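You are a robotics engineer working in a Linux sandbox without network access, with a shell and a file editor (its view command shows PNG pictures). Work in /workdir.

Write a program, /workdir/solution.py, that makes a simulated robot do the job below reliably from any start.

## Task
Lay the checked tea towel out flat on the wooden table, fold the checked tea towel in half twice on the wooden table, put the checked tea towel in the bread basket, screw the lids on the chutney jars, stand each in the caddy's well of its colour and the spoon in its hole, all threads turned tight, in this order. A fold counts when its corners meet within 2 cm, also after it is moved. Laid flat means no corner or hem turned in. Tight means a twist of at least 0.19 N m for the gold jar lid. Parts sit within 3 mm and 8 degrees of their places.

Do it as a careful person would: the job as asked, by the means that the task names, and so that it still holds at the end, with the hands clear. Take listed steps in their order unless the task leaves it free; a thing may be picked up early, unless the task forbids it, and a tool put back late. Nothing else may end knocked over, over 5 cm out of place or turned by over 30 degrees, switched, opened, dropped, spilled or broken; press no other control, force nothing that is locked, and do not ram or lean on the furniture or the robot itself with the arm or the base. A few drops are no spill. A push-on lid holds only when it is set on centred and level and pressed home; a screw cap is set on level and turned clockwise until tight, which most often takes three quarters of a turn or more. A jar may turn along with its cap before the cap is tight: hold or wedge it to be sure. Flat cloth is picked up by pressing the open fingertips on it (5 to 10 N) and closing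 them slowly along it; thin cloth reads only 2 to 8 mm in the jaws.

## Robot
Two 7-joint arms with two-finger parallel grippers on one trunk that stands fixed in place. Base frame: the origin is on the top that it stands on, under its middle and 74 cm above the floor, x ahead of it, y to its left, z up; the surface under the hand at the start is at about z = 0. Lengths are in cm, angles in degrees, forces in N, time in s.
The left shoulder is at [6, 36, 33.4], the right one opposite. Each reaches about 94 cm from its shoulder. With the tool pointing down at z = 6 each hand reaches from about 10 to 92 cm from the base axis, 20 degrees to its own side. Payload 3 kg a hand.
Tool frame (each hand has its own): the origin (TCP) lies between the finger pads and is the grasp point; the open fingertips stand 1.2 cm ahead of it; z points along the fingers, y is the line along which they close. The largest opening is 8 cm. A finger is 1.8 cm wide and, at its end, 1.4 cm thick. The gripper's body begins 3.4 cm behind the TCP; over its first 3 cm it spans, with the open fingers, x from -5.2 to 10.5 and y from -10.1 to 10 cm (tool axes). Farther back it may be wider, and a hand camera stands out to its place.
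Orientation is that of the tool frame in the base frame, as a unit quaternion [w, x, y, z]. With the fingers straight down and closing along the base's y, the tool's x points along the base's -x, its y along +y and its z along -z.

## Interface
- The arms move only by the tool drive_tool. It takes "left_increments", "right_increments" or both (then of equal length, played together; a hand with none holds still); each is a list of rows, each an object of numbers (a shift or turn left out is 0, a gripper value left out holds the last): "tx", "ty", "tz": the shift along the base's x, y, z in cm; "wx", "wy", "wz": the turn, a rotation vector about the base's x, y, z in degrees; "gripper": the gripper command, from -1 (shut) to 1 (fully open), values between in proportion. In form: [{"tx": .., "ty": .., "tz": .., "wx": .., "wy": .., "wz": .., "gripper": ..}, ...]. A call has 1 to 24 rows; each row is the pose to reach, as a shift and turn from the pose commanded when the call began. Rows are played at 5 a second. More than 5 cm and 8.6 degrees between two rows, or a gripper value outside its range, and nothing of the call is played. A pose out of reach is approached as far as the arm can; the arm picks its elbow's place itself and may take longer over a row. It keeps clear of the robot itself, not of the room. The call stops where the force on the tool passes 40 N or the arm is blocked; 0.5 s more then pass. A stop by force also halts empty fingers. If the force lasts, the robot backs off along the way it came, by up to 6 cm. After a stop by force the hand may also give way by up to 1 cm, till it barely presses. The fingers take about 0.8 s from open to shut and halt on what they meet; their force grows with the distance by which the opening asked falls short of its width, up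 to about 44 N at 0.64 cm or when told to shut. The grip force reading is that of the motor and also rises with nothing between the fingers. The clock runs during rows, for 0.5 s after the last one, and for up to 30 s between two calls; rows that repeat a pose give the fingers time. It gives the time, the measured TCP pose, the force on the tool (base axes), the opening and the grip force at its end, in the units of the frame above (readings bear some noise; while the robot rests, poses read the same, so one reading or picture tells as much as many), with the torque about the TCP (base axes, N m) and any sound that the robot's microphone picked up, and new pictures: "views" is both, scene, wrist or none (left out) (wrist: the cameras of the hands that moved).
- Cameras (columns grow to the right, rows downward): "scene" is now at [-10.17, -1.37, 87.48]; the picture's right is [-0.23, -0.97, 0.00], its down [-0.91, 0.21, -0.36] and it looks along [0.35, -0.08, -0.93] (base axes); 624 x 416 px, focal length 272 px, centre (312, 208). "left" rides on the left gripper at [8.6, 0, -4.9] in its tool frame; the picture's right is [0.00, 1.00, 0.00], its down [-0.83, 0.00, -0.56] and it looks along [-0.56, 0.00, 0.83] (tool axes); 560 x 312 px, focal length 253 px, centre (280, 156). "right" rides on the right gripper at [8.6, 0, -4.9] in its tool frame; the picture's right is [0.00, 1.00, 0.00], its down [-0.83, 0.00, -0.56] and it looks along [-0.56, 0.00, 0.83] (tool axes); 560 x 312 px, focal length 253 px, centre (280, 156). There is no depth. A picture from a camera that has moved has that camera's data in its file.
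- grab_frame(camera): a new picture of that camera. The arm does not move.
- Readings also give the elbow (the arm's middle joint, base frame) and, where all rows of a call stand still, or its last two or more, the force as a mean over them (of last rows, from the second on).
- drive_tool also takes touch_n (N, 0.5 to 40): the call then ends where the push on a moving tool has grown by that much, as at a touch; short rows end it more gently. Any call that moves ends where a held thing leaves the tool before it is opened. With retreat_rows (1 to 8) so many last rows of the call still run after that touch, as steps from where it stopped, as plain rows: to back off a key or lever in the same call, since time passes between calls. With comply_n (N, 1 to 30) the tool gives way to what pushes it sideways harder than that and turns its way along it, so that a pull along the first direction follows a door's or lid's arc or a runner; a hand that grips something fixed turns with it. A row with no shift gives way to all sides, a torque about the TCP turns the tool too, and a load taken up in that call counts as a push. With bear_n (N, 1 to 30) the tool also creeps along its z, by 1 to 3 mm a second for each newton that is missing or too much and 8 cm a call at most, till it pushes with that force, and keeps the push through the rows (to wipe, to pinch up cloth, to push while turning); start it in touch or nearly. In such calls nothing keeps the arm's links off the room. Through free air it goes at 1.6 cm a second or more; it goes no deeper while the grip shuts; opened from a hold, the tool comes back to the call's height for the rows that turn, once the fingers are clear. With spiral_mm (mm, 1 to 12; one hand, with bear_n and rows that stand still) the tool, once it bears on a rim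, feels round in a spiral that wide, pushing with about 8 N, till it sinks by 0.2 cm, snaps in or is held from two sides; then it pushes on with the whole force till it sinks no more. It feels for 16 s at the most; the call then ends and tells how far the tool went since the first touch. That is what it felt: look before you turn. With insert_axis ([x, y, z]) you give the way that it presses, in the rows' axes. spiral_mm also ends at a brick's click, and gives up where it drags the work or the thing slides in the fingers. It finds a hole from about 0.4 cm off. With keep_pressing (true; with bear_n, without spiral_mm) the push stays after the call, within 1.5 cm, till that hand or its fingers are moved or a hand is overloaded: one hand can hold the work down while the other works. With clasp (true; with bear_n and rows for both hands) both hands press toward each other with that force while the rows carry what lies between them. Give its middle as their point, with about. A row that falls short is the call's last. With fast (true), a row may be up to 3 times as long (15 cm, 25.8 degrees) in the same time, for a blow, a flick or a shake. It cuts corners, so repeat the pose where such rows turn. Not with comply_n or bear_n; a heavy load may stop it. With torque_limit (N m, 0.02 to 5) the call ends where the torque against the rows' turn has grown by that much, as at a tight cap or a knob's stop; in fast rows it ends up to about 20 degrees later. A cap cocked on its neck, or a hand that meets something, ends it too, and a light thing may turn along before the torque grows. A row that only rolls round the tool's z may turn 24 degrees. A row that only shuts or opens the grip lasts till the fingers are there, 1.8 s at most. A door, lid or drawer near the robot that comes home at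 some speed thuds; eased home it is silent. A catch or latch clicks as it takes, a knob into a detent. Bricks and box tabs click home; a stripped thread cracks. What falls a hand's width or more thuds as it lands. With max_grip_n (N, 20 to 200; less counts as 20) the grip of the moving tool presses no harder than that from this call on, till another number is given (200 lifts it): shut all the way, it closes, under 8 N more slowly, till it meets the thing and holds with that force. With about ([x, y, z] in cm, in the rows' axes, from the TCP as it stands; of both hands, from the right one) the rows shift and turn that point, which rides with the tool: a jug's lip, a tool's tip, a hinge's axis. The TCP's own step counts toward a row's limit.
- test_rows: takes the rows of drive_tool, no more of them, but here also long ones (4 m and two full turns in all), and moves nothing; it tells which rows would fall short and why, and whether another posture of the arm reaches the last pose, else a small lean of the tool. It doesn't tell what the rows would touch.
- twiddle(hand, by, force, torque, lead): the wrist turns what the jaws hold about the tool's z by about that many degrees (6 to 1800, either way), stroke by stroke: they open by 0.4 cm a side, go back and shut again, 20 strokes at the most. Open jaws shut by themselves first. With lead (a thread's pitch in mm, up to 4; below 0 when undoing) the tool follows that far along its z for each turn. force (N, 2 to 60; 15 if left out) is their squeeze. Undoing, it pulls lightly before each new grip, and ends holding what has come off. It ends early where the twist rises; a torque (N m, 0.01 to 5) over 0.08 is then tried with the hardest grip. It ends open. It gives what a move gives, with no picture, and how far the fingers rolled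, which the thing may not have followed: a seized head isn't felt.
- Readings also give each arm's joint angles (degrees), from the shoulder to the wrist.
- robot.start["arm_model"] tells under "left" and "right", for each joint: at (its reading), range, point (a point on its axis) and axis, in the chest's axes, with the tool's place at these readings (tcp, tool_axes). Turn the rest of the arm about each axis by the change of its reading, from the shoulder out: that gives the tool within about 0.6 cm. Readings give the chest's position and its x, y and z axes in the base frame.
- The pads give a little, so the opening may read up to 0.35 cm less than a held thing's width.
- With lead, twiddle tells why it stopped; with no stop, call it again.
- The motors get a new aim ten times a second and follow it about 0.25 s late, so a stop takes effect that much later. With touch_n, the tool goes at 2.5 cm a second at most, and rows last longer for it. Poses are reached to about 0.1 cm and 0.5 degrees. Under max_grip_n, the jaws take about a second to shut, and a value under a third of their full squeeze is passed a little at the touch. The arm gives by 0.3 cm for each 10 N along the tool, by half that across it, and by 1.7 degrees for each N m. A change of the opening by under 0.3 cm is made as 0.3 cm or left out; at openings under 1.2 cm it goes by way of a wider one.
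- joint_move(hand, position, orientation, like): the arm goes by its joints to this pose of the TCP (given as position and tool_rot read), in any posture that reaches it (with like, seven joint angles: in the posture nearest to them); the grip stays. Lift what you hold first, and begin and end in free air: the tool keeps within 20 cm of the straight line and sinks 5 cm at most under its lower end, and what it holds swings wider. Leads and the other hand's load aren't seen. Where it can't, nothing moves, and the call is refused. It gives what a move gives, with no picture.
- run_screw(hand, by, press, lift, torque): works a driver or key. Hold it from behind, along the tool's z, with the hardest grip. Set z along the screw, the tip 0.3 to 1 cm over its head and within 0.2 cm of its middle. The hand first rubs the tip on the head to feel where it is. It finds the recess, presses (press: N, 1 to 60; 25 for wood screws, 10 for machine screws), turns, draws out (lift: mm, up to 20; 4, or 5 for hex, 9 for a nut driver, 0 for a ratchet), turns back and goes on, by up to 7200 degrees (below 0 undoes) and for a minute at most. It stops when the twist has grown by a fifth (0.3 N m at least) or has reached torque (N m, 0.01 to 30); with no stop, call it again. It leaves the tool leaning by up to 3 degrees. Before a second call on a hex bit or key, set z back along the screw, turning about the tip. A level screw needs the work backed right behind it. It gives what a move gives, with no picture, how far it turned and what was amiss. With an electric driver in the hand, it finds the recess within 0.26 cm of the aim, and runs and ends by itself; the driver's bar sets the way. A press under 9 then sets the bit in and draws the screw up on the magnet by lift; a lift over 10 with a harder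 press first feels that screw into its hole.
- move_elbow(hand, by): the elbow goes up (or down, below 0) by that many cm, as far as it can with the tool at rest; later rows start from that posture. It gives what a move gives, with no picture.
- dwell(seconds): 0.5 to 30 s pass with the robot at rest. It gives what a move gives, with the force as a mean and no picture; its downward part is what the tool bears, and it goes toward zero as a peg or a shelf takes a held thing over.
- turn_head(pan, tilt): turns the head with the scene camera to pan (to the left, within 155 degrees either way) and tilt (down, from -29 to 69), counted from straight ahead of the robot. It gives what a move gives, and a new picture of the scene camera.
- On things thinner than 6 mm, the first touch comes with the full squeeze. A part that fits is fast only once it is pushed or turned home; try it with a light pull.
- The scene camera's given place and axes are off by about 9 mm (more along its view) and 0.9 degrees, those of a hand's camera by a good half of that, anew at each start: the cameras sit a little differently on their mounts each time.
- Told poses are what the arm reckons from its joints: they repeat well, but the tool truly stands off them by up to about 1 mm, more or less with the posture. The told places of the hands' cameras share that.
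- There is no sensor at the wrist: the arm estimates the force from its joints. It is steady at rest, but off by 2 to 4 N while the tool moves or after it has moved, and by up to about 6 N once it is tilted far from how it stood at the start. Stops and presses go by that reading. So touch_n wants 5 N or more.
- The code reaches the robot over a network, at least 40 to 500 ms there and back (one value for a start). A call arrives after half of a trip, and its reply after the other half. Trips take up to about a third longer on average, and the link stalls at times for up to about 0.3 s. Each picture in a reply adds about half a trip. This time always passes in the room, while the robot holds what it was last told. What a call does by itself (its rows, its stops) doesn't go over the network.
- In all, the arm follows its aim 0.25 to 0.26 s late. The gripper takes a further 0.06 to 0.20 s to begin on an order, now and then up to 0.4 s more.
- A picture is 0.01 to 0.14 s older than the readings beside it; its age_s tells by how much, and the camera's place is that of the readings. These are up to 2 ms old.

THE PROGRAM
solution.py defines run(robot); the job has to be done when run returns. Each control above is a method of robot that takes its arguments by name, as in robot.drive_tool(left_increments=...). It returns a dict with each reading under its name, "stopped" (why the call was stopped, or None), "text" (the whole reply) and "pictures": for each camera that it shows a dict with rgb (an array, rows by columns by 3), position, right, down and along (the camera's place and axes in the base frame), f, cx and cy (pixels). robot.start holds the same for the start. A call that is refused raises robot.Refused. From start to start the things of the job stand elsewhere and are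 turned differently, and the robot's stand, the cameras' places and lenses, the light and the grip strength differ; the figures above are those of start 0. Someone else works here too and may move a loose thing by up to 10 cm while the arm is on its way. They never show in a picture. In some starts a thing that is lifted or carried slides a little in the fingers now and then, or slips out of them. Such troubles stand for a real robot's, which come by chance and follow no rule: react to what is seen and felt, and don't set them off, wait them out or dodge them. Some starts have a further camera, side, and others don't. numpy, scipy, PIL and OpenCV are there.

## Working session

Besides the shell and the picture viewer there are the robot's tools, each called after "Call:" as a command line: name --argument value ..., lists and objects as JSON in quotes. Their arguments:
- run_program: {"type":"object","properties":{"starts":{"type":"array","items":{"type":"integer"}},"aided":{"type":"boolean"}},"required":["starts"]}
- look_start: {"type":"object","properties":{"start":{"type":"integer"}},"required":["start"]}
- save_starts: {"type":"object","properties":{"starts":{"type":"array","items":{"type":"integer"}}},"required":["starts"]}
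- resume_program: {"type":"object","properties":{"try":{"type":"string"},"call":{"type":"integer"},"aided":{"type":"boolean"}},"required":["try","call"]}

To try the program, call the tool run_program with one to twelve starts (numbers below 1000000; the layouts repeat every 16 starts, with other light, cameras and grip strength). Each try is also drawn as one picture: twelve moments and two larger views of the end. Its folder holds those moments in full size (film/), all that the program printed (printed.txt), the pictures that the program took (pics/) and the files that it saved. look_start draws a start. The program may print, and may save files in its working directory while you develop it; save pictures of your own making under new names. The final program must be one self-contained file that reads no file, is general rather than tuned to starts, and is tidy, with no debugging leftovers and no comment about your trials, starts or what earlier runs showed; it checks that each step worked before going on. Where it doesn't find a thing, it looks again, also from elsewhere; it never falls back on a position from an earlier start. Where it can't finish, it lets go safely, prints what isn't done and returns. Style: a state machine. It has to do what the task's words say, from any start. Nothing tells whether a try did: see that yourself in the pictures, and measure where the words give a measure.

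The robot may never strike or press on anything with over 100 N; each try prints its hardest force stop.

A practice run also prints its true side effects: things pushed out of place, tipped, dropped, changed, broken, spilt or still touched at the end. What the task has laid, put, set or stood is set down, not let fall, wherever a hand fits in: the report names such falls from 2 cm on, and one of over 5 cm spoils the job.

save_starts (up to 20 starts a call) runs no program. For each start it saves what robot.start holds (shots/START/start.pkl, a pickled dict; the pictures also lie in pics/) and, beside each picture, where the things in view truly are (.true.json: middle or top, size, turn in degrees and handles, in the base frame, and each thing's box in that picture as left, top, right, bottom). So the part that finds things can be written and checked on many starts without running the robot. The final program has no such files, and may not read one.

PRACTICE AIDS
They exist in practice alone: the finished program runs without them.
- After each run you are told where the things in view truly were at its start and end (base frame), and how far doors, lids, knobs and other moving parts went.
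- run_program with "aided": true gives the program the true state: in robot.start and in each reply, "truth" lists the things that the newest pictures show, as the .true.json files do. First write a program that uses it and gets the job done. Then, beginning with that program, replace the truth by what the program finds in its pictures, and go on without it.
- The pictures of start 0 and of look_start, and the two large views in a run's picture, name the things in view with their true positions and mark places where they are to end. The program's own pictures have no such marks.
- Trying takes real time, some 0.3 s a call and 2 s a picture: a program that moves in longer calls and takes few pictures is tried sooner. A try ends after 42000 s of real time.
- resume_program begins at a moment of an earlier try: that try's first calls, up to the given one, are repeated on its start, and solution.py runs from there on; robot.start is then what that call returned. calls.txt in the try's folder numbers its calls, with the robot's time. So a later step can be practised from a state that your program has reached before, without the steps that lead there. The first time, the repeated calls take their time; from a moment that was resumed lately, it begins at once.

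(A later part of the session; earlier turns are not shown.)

```bash
cd /workdir; ls; ls src dev; wc -l src/*
```

```text
__pycache__
dev
pics
runs
shots
solution.py
src
start0
summ.py
dev:
build.sh
c1.py
cam.py
clib.py
data.py
dbg.py
env.py
j1.py
j2.py
j3.py
kin.py
last.sh
leaf.py
lib0.py
mont.py
montr.py
shelf.py
t1.py
t10.py
t11.py
t11lib.py
t12.py
t13.py
t14.py
t15.py
t16.py
t17.py
t18.py
t19.py
t2.py
t20.py
t21.py
t22.py
t22lib.py
t23.py
t24.py
t25.py
t26.py
t27.py
t28.py
t29.py
t3.py
t4.py
t5.py
t6.py
t7.py
t8.py
t9.py
v1.py
v2.py
v3.py
v4.py
v5.py
variant.txt
x1.py

src:
a_base.py
b_view.py
c_parts.py
d_towel.py
f_robot.py
g_towel.py
h_jars.py
  191 src/a_base.py
   97 src/b_view.py
  202 src/c_parts.py
  145 src/d_towel.py
  116 src/f_robot.py
  229 src/g_towel.py
  396 src/h_jars.py
 1376 total
```

```bash
cd /workdir; cat src/a_base.py src/b_view.py
```

```text
"""Folds the tea towel into the bread basket, closes the chutney jars and fills the caddy.

Lengths are in cm, angles in degrees and forces in N, all in the base frame. A pose is
[x, y, z, yaw, lean, roll]: with the last three at zero the fingers point down and close along y;
lean tips them toward the heading `yaw` (away from the hand camera), roll toward `yaw` + 90.
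"""
import contextlib
import itertools
import math

import cv2
import numpy as np
from scipy import ndimage
from scipy.optimize import least_squares
from scipy.spatial.transform import Rotation

HANDS = ("left", "right")
SHOULDER = {"left": np.array([6.0, 36.0]), "right": np.array([6.0, -36.0])}
MID_YAW = {"left": -45.0, "right": 45.0}  # middle of the wrist's range, counted from the arm's heading
YAW_RANGE = 158.0
MAX_ROWS = 24
ROW_KEYS = ("tx", "ty", "tz", "wx", "wy", "wz")


class Setback(Exception):
    """A step did not work as planned; the state machine looks again and repeats it."""


class OutOfReach(Setback):
    """A hand did not get to a pose."""


# ---------------------------------------------------------------- geometry

def vec(*values):
    return np.array(values, float)


def norm(v):
    return float(np.linalg.norm(v))


def unit(v):
    return np.asarray(v, float) / max(norm(v), 1e-9)


def heading(v):
    return math.degrees(math.atan2(v[1], v[0]))


def toward(angle):
    return vec(math.cos(math.radians(angle)), math.sin(math.radians(angle)))


def left_of(v):
    return vec(-v[1], v[0])


def nearest_turn(angle, wanted, period=360.0):
    """The angle, changed by whole periods, that lies nearest to `wanted`."""
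    return (angle - wanted + period / 2) % period - period / 2 + wanted


def pose(xy, z, yaw=0.0, lean=0.0, roll=0.0):
    return vec(xy[0], xy[1], z, yaw, lean, roll)


def shifted(p, xy=(0.0, 0.0), z=0.0, yaw=0.0):
    return p + pose(xy, z, yaw)


def at_height(p, z):
    return pose(p, z, *p[3:])


def rotation(p):
    return Rotation.from_euler("ZXY", [p[3], p[5], 180.0 - p[4]], degrees=True)


def mid_yaw(hand, xy):
    """The yaw at which the wrist stands in the middle of its range over this place."""
    return heading(np.asarray(xy[:2]) - SHOULDER[hand]) + MID_YAW[hand]


def gripper_value(opening):
    return float(np.clip(opening / 4.0 - 1.0, -1.0, 1.0))


def rows_along(poses, opening=None):
    """The rows that lead from the first of these poses through the others."""
    rows, turn = [], np.zeros(3)
    for p in poses[1:]:
        short = (rotation(p) * rotation(poses[0]).inv()).as_rotvec(degrees=True)
        turn = min((short + 360 * k * unit(short) for k in (-1, 0, 1)), key=lambda t, last=turn: norm(t - last))
        rows.append(dict(zip(ROW_KEYS, map(float, np.r_[p[:3] - poses[0][:3], turn]))))
        if opening is not None:
            rows[-1]["gripper"] = gripper_value(opening)
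    return rows


# ---------------------------------------------------------------- motion

class Arms:
    """Moves the hands through poses and keeps the newest readings."""

    def __init__(self, robot):
        self.robot = robot
        self.reading = robot.start

    def call(self, name, **arguments):
        try:
            reply = getattr(self.robot, name)(**arguments)
        except self.robot.Refused as refusal:
            raise Setback(f"{name} was refused: {refusal}") from refusal
        if "left_position" in reply:
            self.reading = reply
        return reply

    def rotation(self, hand):
        w, x, y, z = self.reading[hand + "_tool_rot"]
        return Rotation.from_quat([x, y, z, w])

    def pose(self, hand):
        position = self.reading[hand + "_position"]
        yaw, roll, pitch = self.rotation(hand).as_euler("ZXY", degrees=True)
        return vec(*position, nearest_turn(yaw, mid_yaw(hand, position)), nearest_turn(180.0 - pitch, 0.0), roll)

    def width(self, hand):
        return self.reading[hand + "_width"]

    def force(self, hand):
        return np.array(self.reading[hand + "_ft_force"], float)

    def stopped_by(self, words):
        return words in (self.reading["stopped"] or "")

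    def play(self, rows, **options):
        """Plays raw rows, given for each hand; tells whether all of them were played."""
        increments = {hand + "_increments": list(hand_rows) for hand, hand_rows in rows.items()}
        return not self.call("drive_tool", **increments, **options)["stopped"]

    def _steps(self, paths, step):
        """Cuts the hands' paths into equally many poses that are short enough for a row each."""
        steps = {hand: [self.pose(hand)] for hand in paths}
        for index in range(max(len(path) for path in paths.values())):
            goals = [path[min(index, len(path) - 1)] for path in paths.values()]
            changes = [goal - steps[hand][-1] for hand, goal in zip(paths, goals)]
            count = math.ceil(max(max(norm(c[:3]) / step, np.abs(c[3:]).sum() / 8.3, 1e-3) for c in changes))
            for hand, change in zip(paths, changes):
                start = steps[hand][-1]
                steps[hand] += [start + change * i / count for i in range(1, count + 1)]
        return steps

    def move(self, step=4.5, opening=None, touch_n=None, max_grip_n=None, **paths):
        """Moves each named hand to a pose or through a list of poses.

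        Returns True on arrival and False where `touch_n` ended the move; any other stop is a setback.
        """
        paths = {hand: np.atleast_2d(np.array(path, float)) for hand, path in paths.items()}
        options = {key: value for key, value in (("touch_n", touch_n), ("max_grip_n", max_grip_n)) if value}
        steps = self._steps(paths, step)
        for first in range(0, len(next(iter(steps.values()))) - 1, MAX_ROWS):
            chunk = {hand: poses[first:first + MAX_ROWS + 1] for hand, poses in steps.items()}
            if not self.play({hand: rows_along(poses, opening) for hand, poses in chunk.items()}, **options):
                if touch_n and self.stopped_by("as was asked"):
                    return False
                raise Setback(self.reading["stopped"].split(";")[0])
            for hand, poses in chunk.items():
                now = self.pose(hand)
                if norm(now[:3] - poses[-1][:3]) > 1.5 or (rotation(now) * rotation(poses[-1]).inv()).magnitude() > 0.15:
                    raise OutOfReach(f"the {hand} hand fell short of {np.round(poses[-1], 1).tolist()}")
        return True

    def lift(self, hand, z, **options):
        """Raises the hand straight up to this height, if it is lower."""
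        if self.pose(hand)[2] < z - 0.2:
            self.move(**{hand: at_height(self.pose(hand), z)}, **options)

    def grip(self, hands, opening, **options):
        hands = [hands] if isinstance(hands, str) else hands
        self.play({hand: [{"gripper": gripper_value(opening)}] * 2 for hand in hands}, **options)

    def reaches(self, hand, path):
        """Tells whether the hand can follow this path from where it is."""
        corners = [self.pose(hand)] + list(np.atleast_2d(np.array(path, float)))
        poses = corners[:1]
        for a, b in zip(corners, corners[1:]):
            count = math.ceil(max(np.abs(b - a)[3:].sum() / 60.0, 1e-3))
            poses += [a + (b - a) * i / count for i in range(1, count + 1)]
        reply = self.robot.test_rows(**{hand + "_increments": rows_along(poses)})
        return hand + " hand would fall short" not in reply


# ---------------------------------------------------------------- pictures

CAMERA_MOUNT = vec(8.6, 0.0, -4.9)


def view_pose(xy, height, yaw, lean=-30.0):
    """The hand's pose that puts its camera at this height straight over xy."""
    p = pose(xy, height, yaw, lean)
    p[:3] -= rotation(p).apply(CAMERA_MOUNT)
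    return p


class Lens:
    """What has been learnt about one camera: how it sits on its mount, and how it sees the table's colour."""

    def __init__(self):
        self.mount = np.zeros(6)
        self.wood = None


class View:
    """One picture with the place and axes of its camera."""

    def __init__(self, picture, lens):
        self.lens = lens
        self.rgb = np.asarray(picture["rgb"], np.float32)
        self.f, self.centre = picture["f"], vec(picture["cx"], picture["cy"]) - 0.5
        self.told_position = np.array(picture["position"], float)
        self.told_axes = Rotation.from_matrix(np.array([picture["right"], picture["down"], picture["along"]]).T)
        if lens.wood is None:
            lens.wood = np.median(log_chroma(self.rgb).reshape(-1, 2), axis=0)

    @property
    def position(self):
        return self.told_position + self.told_axes.apply(self.lens.mount[:3])

    @property
    def axes(self):
        return (self.told_axes * Rotation.from_rotvec(self.lens.mount[3:], degrees=True)).as_matrix()

    def project(self, points):
        local = (points - self.position) @ self.axes
        return self.centre + self.f * local[..., :2] / np.maximum(local[..., 2:], 1e-3)

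    def ground(self, pixels, z):
        """Where the rays of these pixels meet the level z."""
        slopes = (np.asarray(pixels, float) - self.centre) / self.f
        rays = np.concatenate([slopes, np.ones_like(slopes[..., :1])], axis=-1) @ self.axes.T
        return self.position[:2] + rays[..., :2] * (z - self.position[2]) / rays[..., 2:]

    def sample(self, xy, z):
        """The colours at a grid of places; NaN outside the picture."""
        pixels = self.project(with_height(xy, z)).astype(np.float32)
        return cv2.remap(self.rgb, np.clip(pixels, -9, 9999), None, cv2.INTER_LINEAR, borderValue=(np.nan,) * 3)

    def tint(self, rgb):
        """Redness and yellowness of colours, counted from the table's."""
        chroma = log_chroma(rgb) - self.lens.wood
        return chroma[..., 0], chroma[..., 1]


def with_height(xy, z):
    xy = np.asarray(xy, float)
    return np.concatenate([xy, np.broadcast_to(np.asarray(z, float), xy.shape[:-1])[..., None]], axis=-1)


def log_chroma(rgb):
    logs = np.log(rgb + 6.0)
    return logs[..., :2] - logs[..., 1:]


class Grid:
    """A map of part of the table; rows run along y and columns along x."""

    def __init__(self, low, high, cell):
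        self.low, self.cell = np.array(low, float), cell
        self.xy = np.stack(np.meshgrid(*(np.arange(a, b, cell) for a, b in zip(low, high))), axis=-1)

    def disc(self, radius):
        n = round(radius / self.cell)
        return (np.hypot(*np.mgrid[-n:n + 1, -n:n + 1]) <= radius / self.cell).astype(np.uint8)

    def mean_over(self, image, radius):
        disc = self.disc(radius).astype(np.float32)
        return cv2.filter2D(image.astype(np.float32), -1, disc / disc.sum(), borderType=cv2.BORDER_CONSTANT)

    def mean_where(self, image, valid, spread):
        """The mean of the valid cells round each cell; far from them, the mean of them all."""
        total, weight = (cv2.GaussianBlur(np.float32(part), (0, 0), spread / self.cell) for part in (image * valid, valid))
        return (total + 1e-3 * total.sum() / max(weight.sum(), 1e-6)) / (weight + 1e-3)

    def at(self, image, xy):
        """The image's values at these places; zero off the map."""
        cells = (np.asarray(xy, float) - self.low) / self.cell
        return ndimage.map_coordinates(image.astype(np.float32), [cells[..., 1], cells[..., 0]], order=1)
```

```bash
cd /workdir; cat src/d_towel.py src/f_robot.py
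```

```text
# ---------------------------------------------------------------- finding the towel

LENGTH, WIDTH, CHECK = 39.6, 31.5, 1.98
FINGER_ROW = 228  # a hand camera sees its own fingers below this row


class Corner:
    """A point of the towel's outline, the heading from it into the cloth, and how like a true corner it looks."""

    def __init__(self, xy, inward, likeness):
        self.xy, self.inward, self.likeness = xy, inward, likeness


class Rectangle:
    """A rectangle on the table; `ahead` is the direction of its sides that lies nearest to x."""

    def __init__(self, centre, yaw, depth, breadth):
        self.centre, self.yaw, self.depth, self.breadth = centre, yaw, depth, breadth
        self.ahead, self.left = toward(yaw), toward(yaw + 90)

    def point(self, ahead, left):
        return self.centre + np.multiply.outer(ahead, self.ahead) + np.multiply.outer(left, self.left)

    def corners(self):
        return self.point(self.depth / 2 * vec(-1, -1, 1, 1), self.breadth / 2 * vec(-1, 1, 1, -1))


def checks(along, across):
    """The redness of the weave at these distances from the outer edges of a red check."""
    first, second = (np.clip(0.5 + 1.5 * np.sin(np.pi * d / CHECK), 0, 1) for d in (along, across))
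    return 0.25 * (first + second) + 0.5 * first * second


def correlation(a, b):
    a, b = (x - x.mean(axis=-1, keepdims=True) for x in (a, b))
    return (a * b).sum(axis=-1) / np.sqrt((a * a).sum(axis=-1) * (b * b).sum(axis=-1) + 1e-9)


class Towel:
    """The towel as one picture shows it, mapped onto the level z. Its red checks tell it from other things."""

    def __init__(self, view, near, reach=32.0, z=0.15, last_row=FINGER_ROW):
        grid = self.grid = Grid(near - reach, near + reach, 0.14)
        colours = view.sample(grid.xy, z)
        seen = np.isfinite(colours[..., 0]) & (view.project(with_height(grid.xy, z))[..., 1] < last_row)
        red, yellow = (np.where(seen, tint, 0).astype(np.float32)
                       for tint in view.tint(cv2.GaussianBlur(np.nan_to_num(colours), (0, 0), 1.0)))
        self.redness = red
        spots = cv2.morphologyEx(((red > 0.12) & (red - yellow > 0.3)).astype(np.uint8), cv2.MORPH_OPEN, grid.disc(0.3))
        labels, count = ndimage.label(cv2.dilate(spots, grid.disc(2.2)))
        numbers = [ndimage.label(spots * (labels == label))[1] for label in range(1, count + 1)]
        self.found = max(numbers, default=0) >= 3
        if not self.found:
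            return
        mask = self.cloth_around(spots * (labels == 1 + np.argmax(numbers)), red, yellow, seen)
        contour = max(cv2.findContours(mask, cv2.RETR_EXTERNAL, cv2.CHAIN_APPROX_NONE)[0], key=cv2.contourArea)
        self.mask = cv2.drawContours(np.zeros_like(mask), [contour], 0, 1, cv2.FILLED)
        self.soft_mask = cv2.GaussianBlur(self.mask.astype(np.float32), (0, 0), 1.0)
        self.outline = grid.low + grid.cell * contour[:, 0]
        self.centre = grid.xy[self.mask > 0].mean(axis=0)
        self.area = self.mask.sum() * grid.cell ** 2
        self.in_sight = cv2.erode(seen.astype(np.uint8), grid.disc(0.7), borderValue=0)
        self.whole = bool(self.in_sight[contour[:, 0, 1], contour[:, 0, 0]].all())

    def cloth_around(self, spots, red, yellow, seen):
        """Cloth is less yellow than the wood next to it, even where that shines."""
        grid = self.grid
        distance = ndimage.distance_transform_edt(spots == 0) * grid.cell
        core = cv2.morphologyEx(spots, cv2.MORPH_CLOSE, grid.disc(2.4)) > 0
        shade = yellow - 0.6 * np.maximum(red - yellow - 0.15, 0)
        cloth = grid.mean_where(shade, core & (cv2.dilate(spots, grid.disc(0.3)) == 0), 2.0)
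        shade = np.minimum(shade - cloth, 0.3)
        wood = grid.mean_over(cv2.dilate(grid.mean_over(shade * seen, 0.4), grid.disc(1.5)), 0.8)
        for _ in range(3):
            mask = seen & (((shade < wood / 2) & (distance < 3.4)) | (core & (shade < 0.09)))
            mask = cv2.morphologyEx(mask.astype(np.uint8), cv2.MORPH_OPEN, grid.disc(0.15))
            bare = seen & (ndimage.binary_fill_holes(cv2.dilate(mask, grid.disc(0.3))) == 0) & (shade > 0.02)
            wood = grid.mean_where(shade, bare, 0.6)
        return mask

    def corners(self, least=0.72):
        """The true corners that lie flat and free, the clearest first."""
        cover = self.grid.at(self.grid.mean_over(self.mask, 2.0), self.outline)
        peaks = (cover == ndimage.minimum_filter1d(cover, 31, mode="wrap")) & (cover > 0.15) & (cover < 0.4)
        peaks &= self.grid.at(self.in_sight, self.outline) > 0.9
        fitted = sorted((self.fit_corner(xy) for xy in self.outline[peaks]), key=lambda corner: -corner.likeness)
        return [corner for i, corner in enumerate(fitted)
                if corner.likeness > least and all(norm(corner.xy - other.xy) > 2 for other in fitted[:i])]

    def inward_at(self, xy, radius):
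        close = (self.mask > 0) & (np.linalg.norm(self.grid.xy - xy, axis=2) < radius)
        return heading(self.grid.xy[close].mean(axis=0) - xy)

    def fit_corner(self, guess):
        """Fits two square edges to the outline here and compares the cloth between them with the weave."""
        steps = np.arange(0.3, 4.6, 0.3)
        rim = np.concatenate([np.c_[steps, 0 * steps + gap] for gap in (0.2, 0.45, -0.2, -0.45)])
        rim, side = np.r_[rim, rim[:, ::-1]], np.tile(np.sign(rim[:, 1]), 2)
        shifts, inward = np.arange(-0.75, 0.76, 0.15), self.inward_at(guess, 3.5)
        places = guess + np.array(list(itertools.product(shifts, shifts)))
        best = (-1.0,)
        for angle in inward + np.arange(-12, 12.1, 2):
            edges = np.array([toward(angle - 45), toward(angle + 45)])
            fits = (2 * self.grid.at(self.soft_mask, places[:, None] + rim @ edges) - 1) @ side / len(side)
            best = max(best, (fits.max(), angle, places[fits.argmax()], edges), key=lambda trial: trial[0])
        fit, angle, xy, edges = best
        patch = np.array(list(itertools.product(steps, steps)))
        weaves = np.array([checks(*(patch + CHECK * vec(*phase)).T) for phase in itertools.product((0, 1), (0, 1))])
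        return Corner(xy, angle, min(fit, correlation(weaves, self.grid.at(self.redness, xy + patch @ edges)).max()))

    def tip(self, direction):
        """The end of the towel in this direction: a true corner if one lies there, else its farthest point."""
        reach = self.outline @ direction
        corners = [corner for corner in self.corners(0.6) if corner.xy @ direction > reach.max() - 2.5]
        xy = self.outline[reach.argmax()]
        return corners[0] if corners else Corner(xy, self.inward_at(xy, 7.0), 0.0)

    def rectangle(self):
        """The rectangle along the outline's four sides, and how far the outline strays from it."""
        centre, _, angle = cv2.minAreaRect(self.outline.astype(np.float32))
        centre, yaw = np.array(centre), nearest_turn(angle, 0.0, 90.0)
        for _ in range(3):
            local = (self.outline - centre) @ np.array([toward(yaw), toward(yaw + 90)]).T
            sides = np.c_[local, -local]
            nearest = (sides - sides.max(axis=0)).argmax(axis=1)
            offsets = np.array([np.median(sides[nearest == i, i]) for i in range(4)])
            across, gaps = (sides[np.arange(len(sides)), (nearest + k) % 4] for k in (1, 0))
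            gaps = gaps - offsets[nearest]
            centre = centre + (offsets[:2] - offsets[2:]) / 2 @ np.array([toward(yaw), toward(yaw + 90)])
            yaw -= math.degrees(np.clip(gaps, -0.5, 0.5) @ across / (across @ across))
        box = Rectangle(centre, yaw, *(offsets[:2] + offsets[2:] + self.grid.cell))
        missing = max(np.linalg.norm(self.outline - corner, axis=1).min() for corner in box.corners())
        return box, max(np.abs(gaps).max(), missing - 0.3)

    def evenness(self, box):
        """How well the worst patch of the rectangle shows one regular weave that runs along its sides."""
        steps = np.arange(-2.8, 2.9, 0.4)
        patch = np.array(list(itertools.product(steps, steps)))
        phases = np.arange(0, 2 * CHECK, CHECK / 6)
        weaves = np.array([checks(*(patch + phase).T) for phase in itertools.product(phases, phases)])
        spans = [np.linspace(3.4 - size / 2, size / 2 - 3.4, round(size / 3.5)) for size in (box.depth, box.breadth)]
        return min(correlation(weaves, self.grid.at(self.redness, box.point(*(patch + middle).T))).max()
                   for middle in itertools.product(*spans))


# ---------------------------------------------------------------- planning moves

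FINGERTIP = 1.24  # how far the TCP stands over what the fingertips touch
PARKED = {"left": pose((48, 40), 30, -20), "right": pose((38, -52), 30, 30)}
HUB = {"left": pose((32, 10), 22, -60), "right": pose((25, 6), 18, 80)}
ROBOT_POSTS = [(6, 36, 9.5, 60), (6, -36, 9.5, 60), (0, 0, 7.5, 90)]  # x, y, radius and height


def hand_points(opening):
    """Points on the outside of the fingers, the gripper's body and its camera, in tool axes."""
    fingers = [(x, side * (opening / 2 + y), z) for side in (-1, 1) for x in (-0.9, 0.9)
               for z, thickness in ((1.2, 1.4), (-1.0, 2.0), (-3.4, 2.8)) for y in (0, thickness)]
    body = [(x, y, z) for x in (-3.2, 0, 3.2) for y in np.linspace(-10.2, 10.2, 11) for z in (-3.4, -10)]
    camera = [(x, y, -4.7) for x in (-5.4, 5.5, 8, 10.9) for y in (-2, 0, 2)]
    return np.array(fingers + body + camera)


def clearance(p, opening, posts):
    """The least gap between the hand at this pose and a number of upright posts."""
    points, posts = rotation(p).apply(hand_points(opening)) + p[:3], np.array(posts + ROBOT_POSTS)
    beside = np.linalg.norm(points[:, None, :2] - posts[:, :2], axis=2) - posts[:, 2]
    return float(np.maximum(beside, points[:, None, 2] - posts[:, 3]).min())


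def contact_height(p, layers):
    """How high the TCP stands when the fingertips meet so many layers of cloth."""
    lean = math.radians(abs(p[4]))
    return FINGERTIP * math.cos(lean) + 0.9 * math.sin(lean) + 0.1 + 0.06 * layers


class Worker(Arms):
    """The arms together with their cameras."""

    def __init__(self, robot):
        super().__init__(robot)
        self.lenses = {hand: Lens() for hand in HANDS}

    def view(self, hand):
        return View(self.call("grab_frame", camera=hand)["pictures"][hand], self.lenses[hand])

    def route(self, hand, goal, over):
        """A way to the goal that stays at the height `over` or above and is in reach, or None."""
        now = self.pose(hand)
        rise, arrive = (at_height(p, max(p[2], over)) for p in (now, goal))
        hub = at_height(HUB[hand], max(HUB[hand][2], over))
        for path in ([rise, arrive, goal], [rise, pose(hub, hub[2], *now[3:]), hub, arrive, goal]):
            if self.reaches(hand, path):
                return path
        return None

    def travel(self, hand, goals, over=16.0, **options):
        """Goes to the first of these poses that can be reached, and returns it."""
        for goal in np.atleast_2d(goals):
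            path = self.route(hand, goal, over)
            if path is not None:
                with contextlib.suppress(OutOfReach):
                    self.move(**{hand: path}, **options)
                    return goal
        raise OutOfReach(f"the {hand} hand cannot reach {np.round(np.atleast_2d(goals)[0], 1).tolist()}")

    def look_down(self, hand, xy, height, lean=-22.0, over=16.0):
        """A picture from straight above a place."""
        side = 1 if hand == "right" else -1
        self.travel(hand, [view_pose(xy, height, side * yaw, lean) for yaw in (45, 10, 80, -25, 120)], over)
        return self.view(hand)

    def feel_down(self, hand, z, step=0.5, force=6):
        """Lowers the hand toward this height till it touches something; returns the height where it stands."""
        self.move(**{hand: at_height(self.pose(hand), z)}, step=step, touch_n=force)
        return self.pose(hand)[2]

    def holds(self, hand, least, most):
        return least < self.width(hand) < most and self.reading[hand + "_gripper_force"] > 2

    def park(self, hand):
        if norm(self.pose(hand)[:3] - PARKED[hand][:3]) > 1:
            self.travel(hand, PARKED[hand], over=22.0)

    def pinch(self, grasps, opening, layers=1, sweep=None):
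        """Presses the open fingertips on flat cloth and closes them slowly along it; tells whether they hold it.

        With `sweep`, a direction, the finger on that side stays put and the other one goes the whole way.
        """
        touch = {hand: contact_height(p, layers) for hand, p in grasps.items()}
        self.move(**{hand: at_height(p, touch[hand] + 2.5) for hand, p in grasps.items()}, opening=opening, step=3.0)
        descent = [{"tz": z - 2.5} for z in (1.5, 0.8, 0.45, 0.3, 0.2, 0.1, 0.0, -0.1, -0.2, -0.27, -0.27)]
        self.play({hand: descent for hand in grasps})
        rise = {hand: float(np.clip(self.pose(hand)[2] - touch[hand], -0.15, 0.6)) for hand in grasps}
        for _ in range(3):
            widths = np.r_[np.linspace(opening, 0, math.ceil(opening / 0.72) + 1)[1:], 0, 0]
            shifts = np.outer((opening - np.maximum(widths, min(0.8, opening))) / 2, (0, 0) if sweep is None else sweep)
            if self.play({hand: [{"gripper": gripper_value(width), "tx": x + 0.001 * i, "ty": y, "tz": rise[hand]}
                                 for i, (width, (x, y)) in enumerate(zip(widths, shifts))] for hand in grasps}):
                break
            opening, rise = max(0.1, *(self.width(hand) for hand in grasps)), dict.fromkeys(grasps, -0.1)
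        self.move(**{hand: at_height(self.pose(hand), touch[hand] + 2.0) for hand in grasps}, opening=0, step=1.5)
        return all(self.has_cloth(hand) for hand in grasps)

    def has_cloth(self, hand):
        return self.holds(hand, 0.1, 2.5)

    def check_cloth(self, *hands):
        for hand in hands:
            if not self.has_cloth(hand):
                raise Setback(f"the {hand} hand has no hold on the towel")

    def carry(self, step=3.0, **paths):
        self.move(step=step, opening=0, **paths)
        self.check_cloth(*paths)

    def release(self, hands, opening=3.5, z=12.0):
        """Opens the fingers and raises the hands straight up."""
        self.play({hand: [{"gripper": gripper_value(opening)}] for hand in hands})
        self.move(**{hand: at_height(self.pose(hand), max(z, self.pose(hand)[2])) for hand in hands})
```

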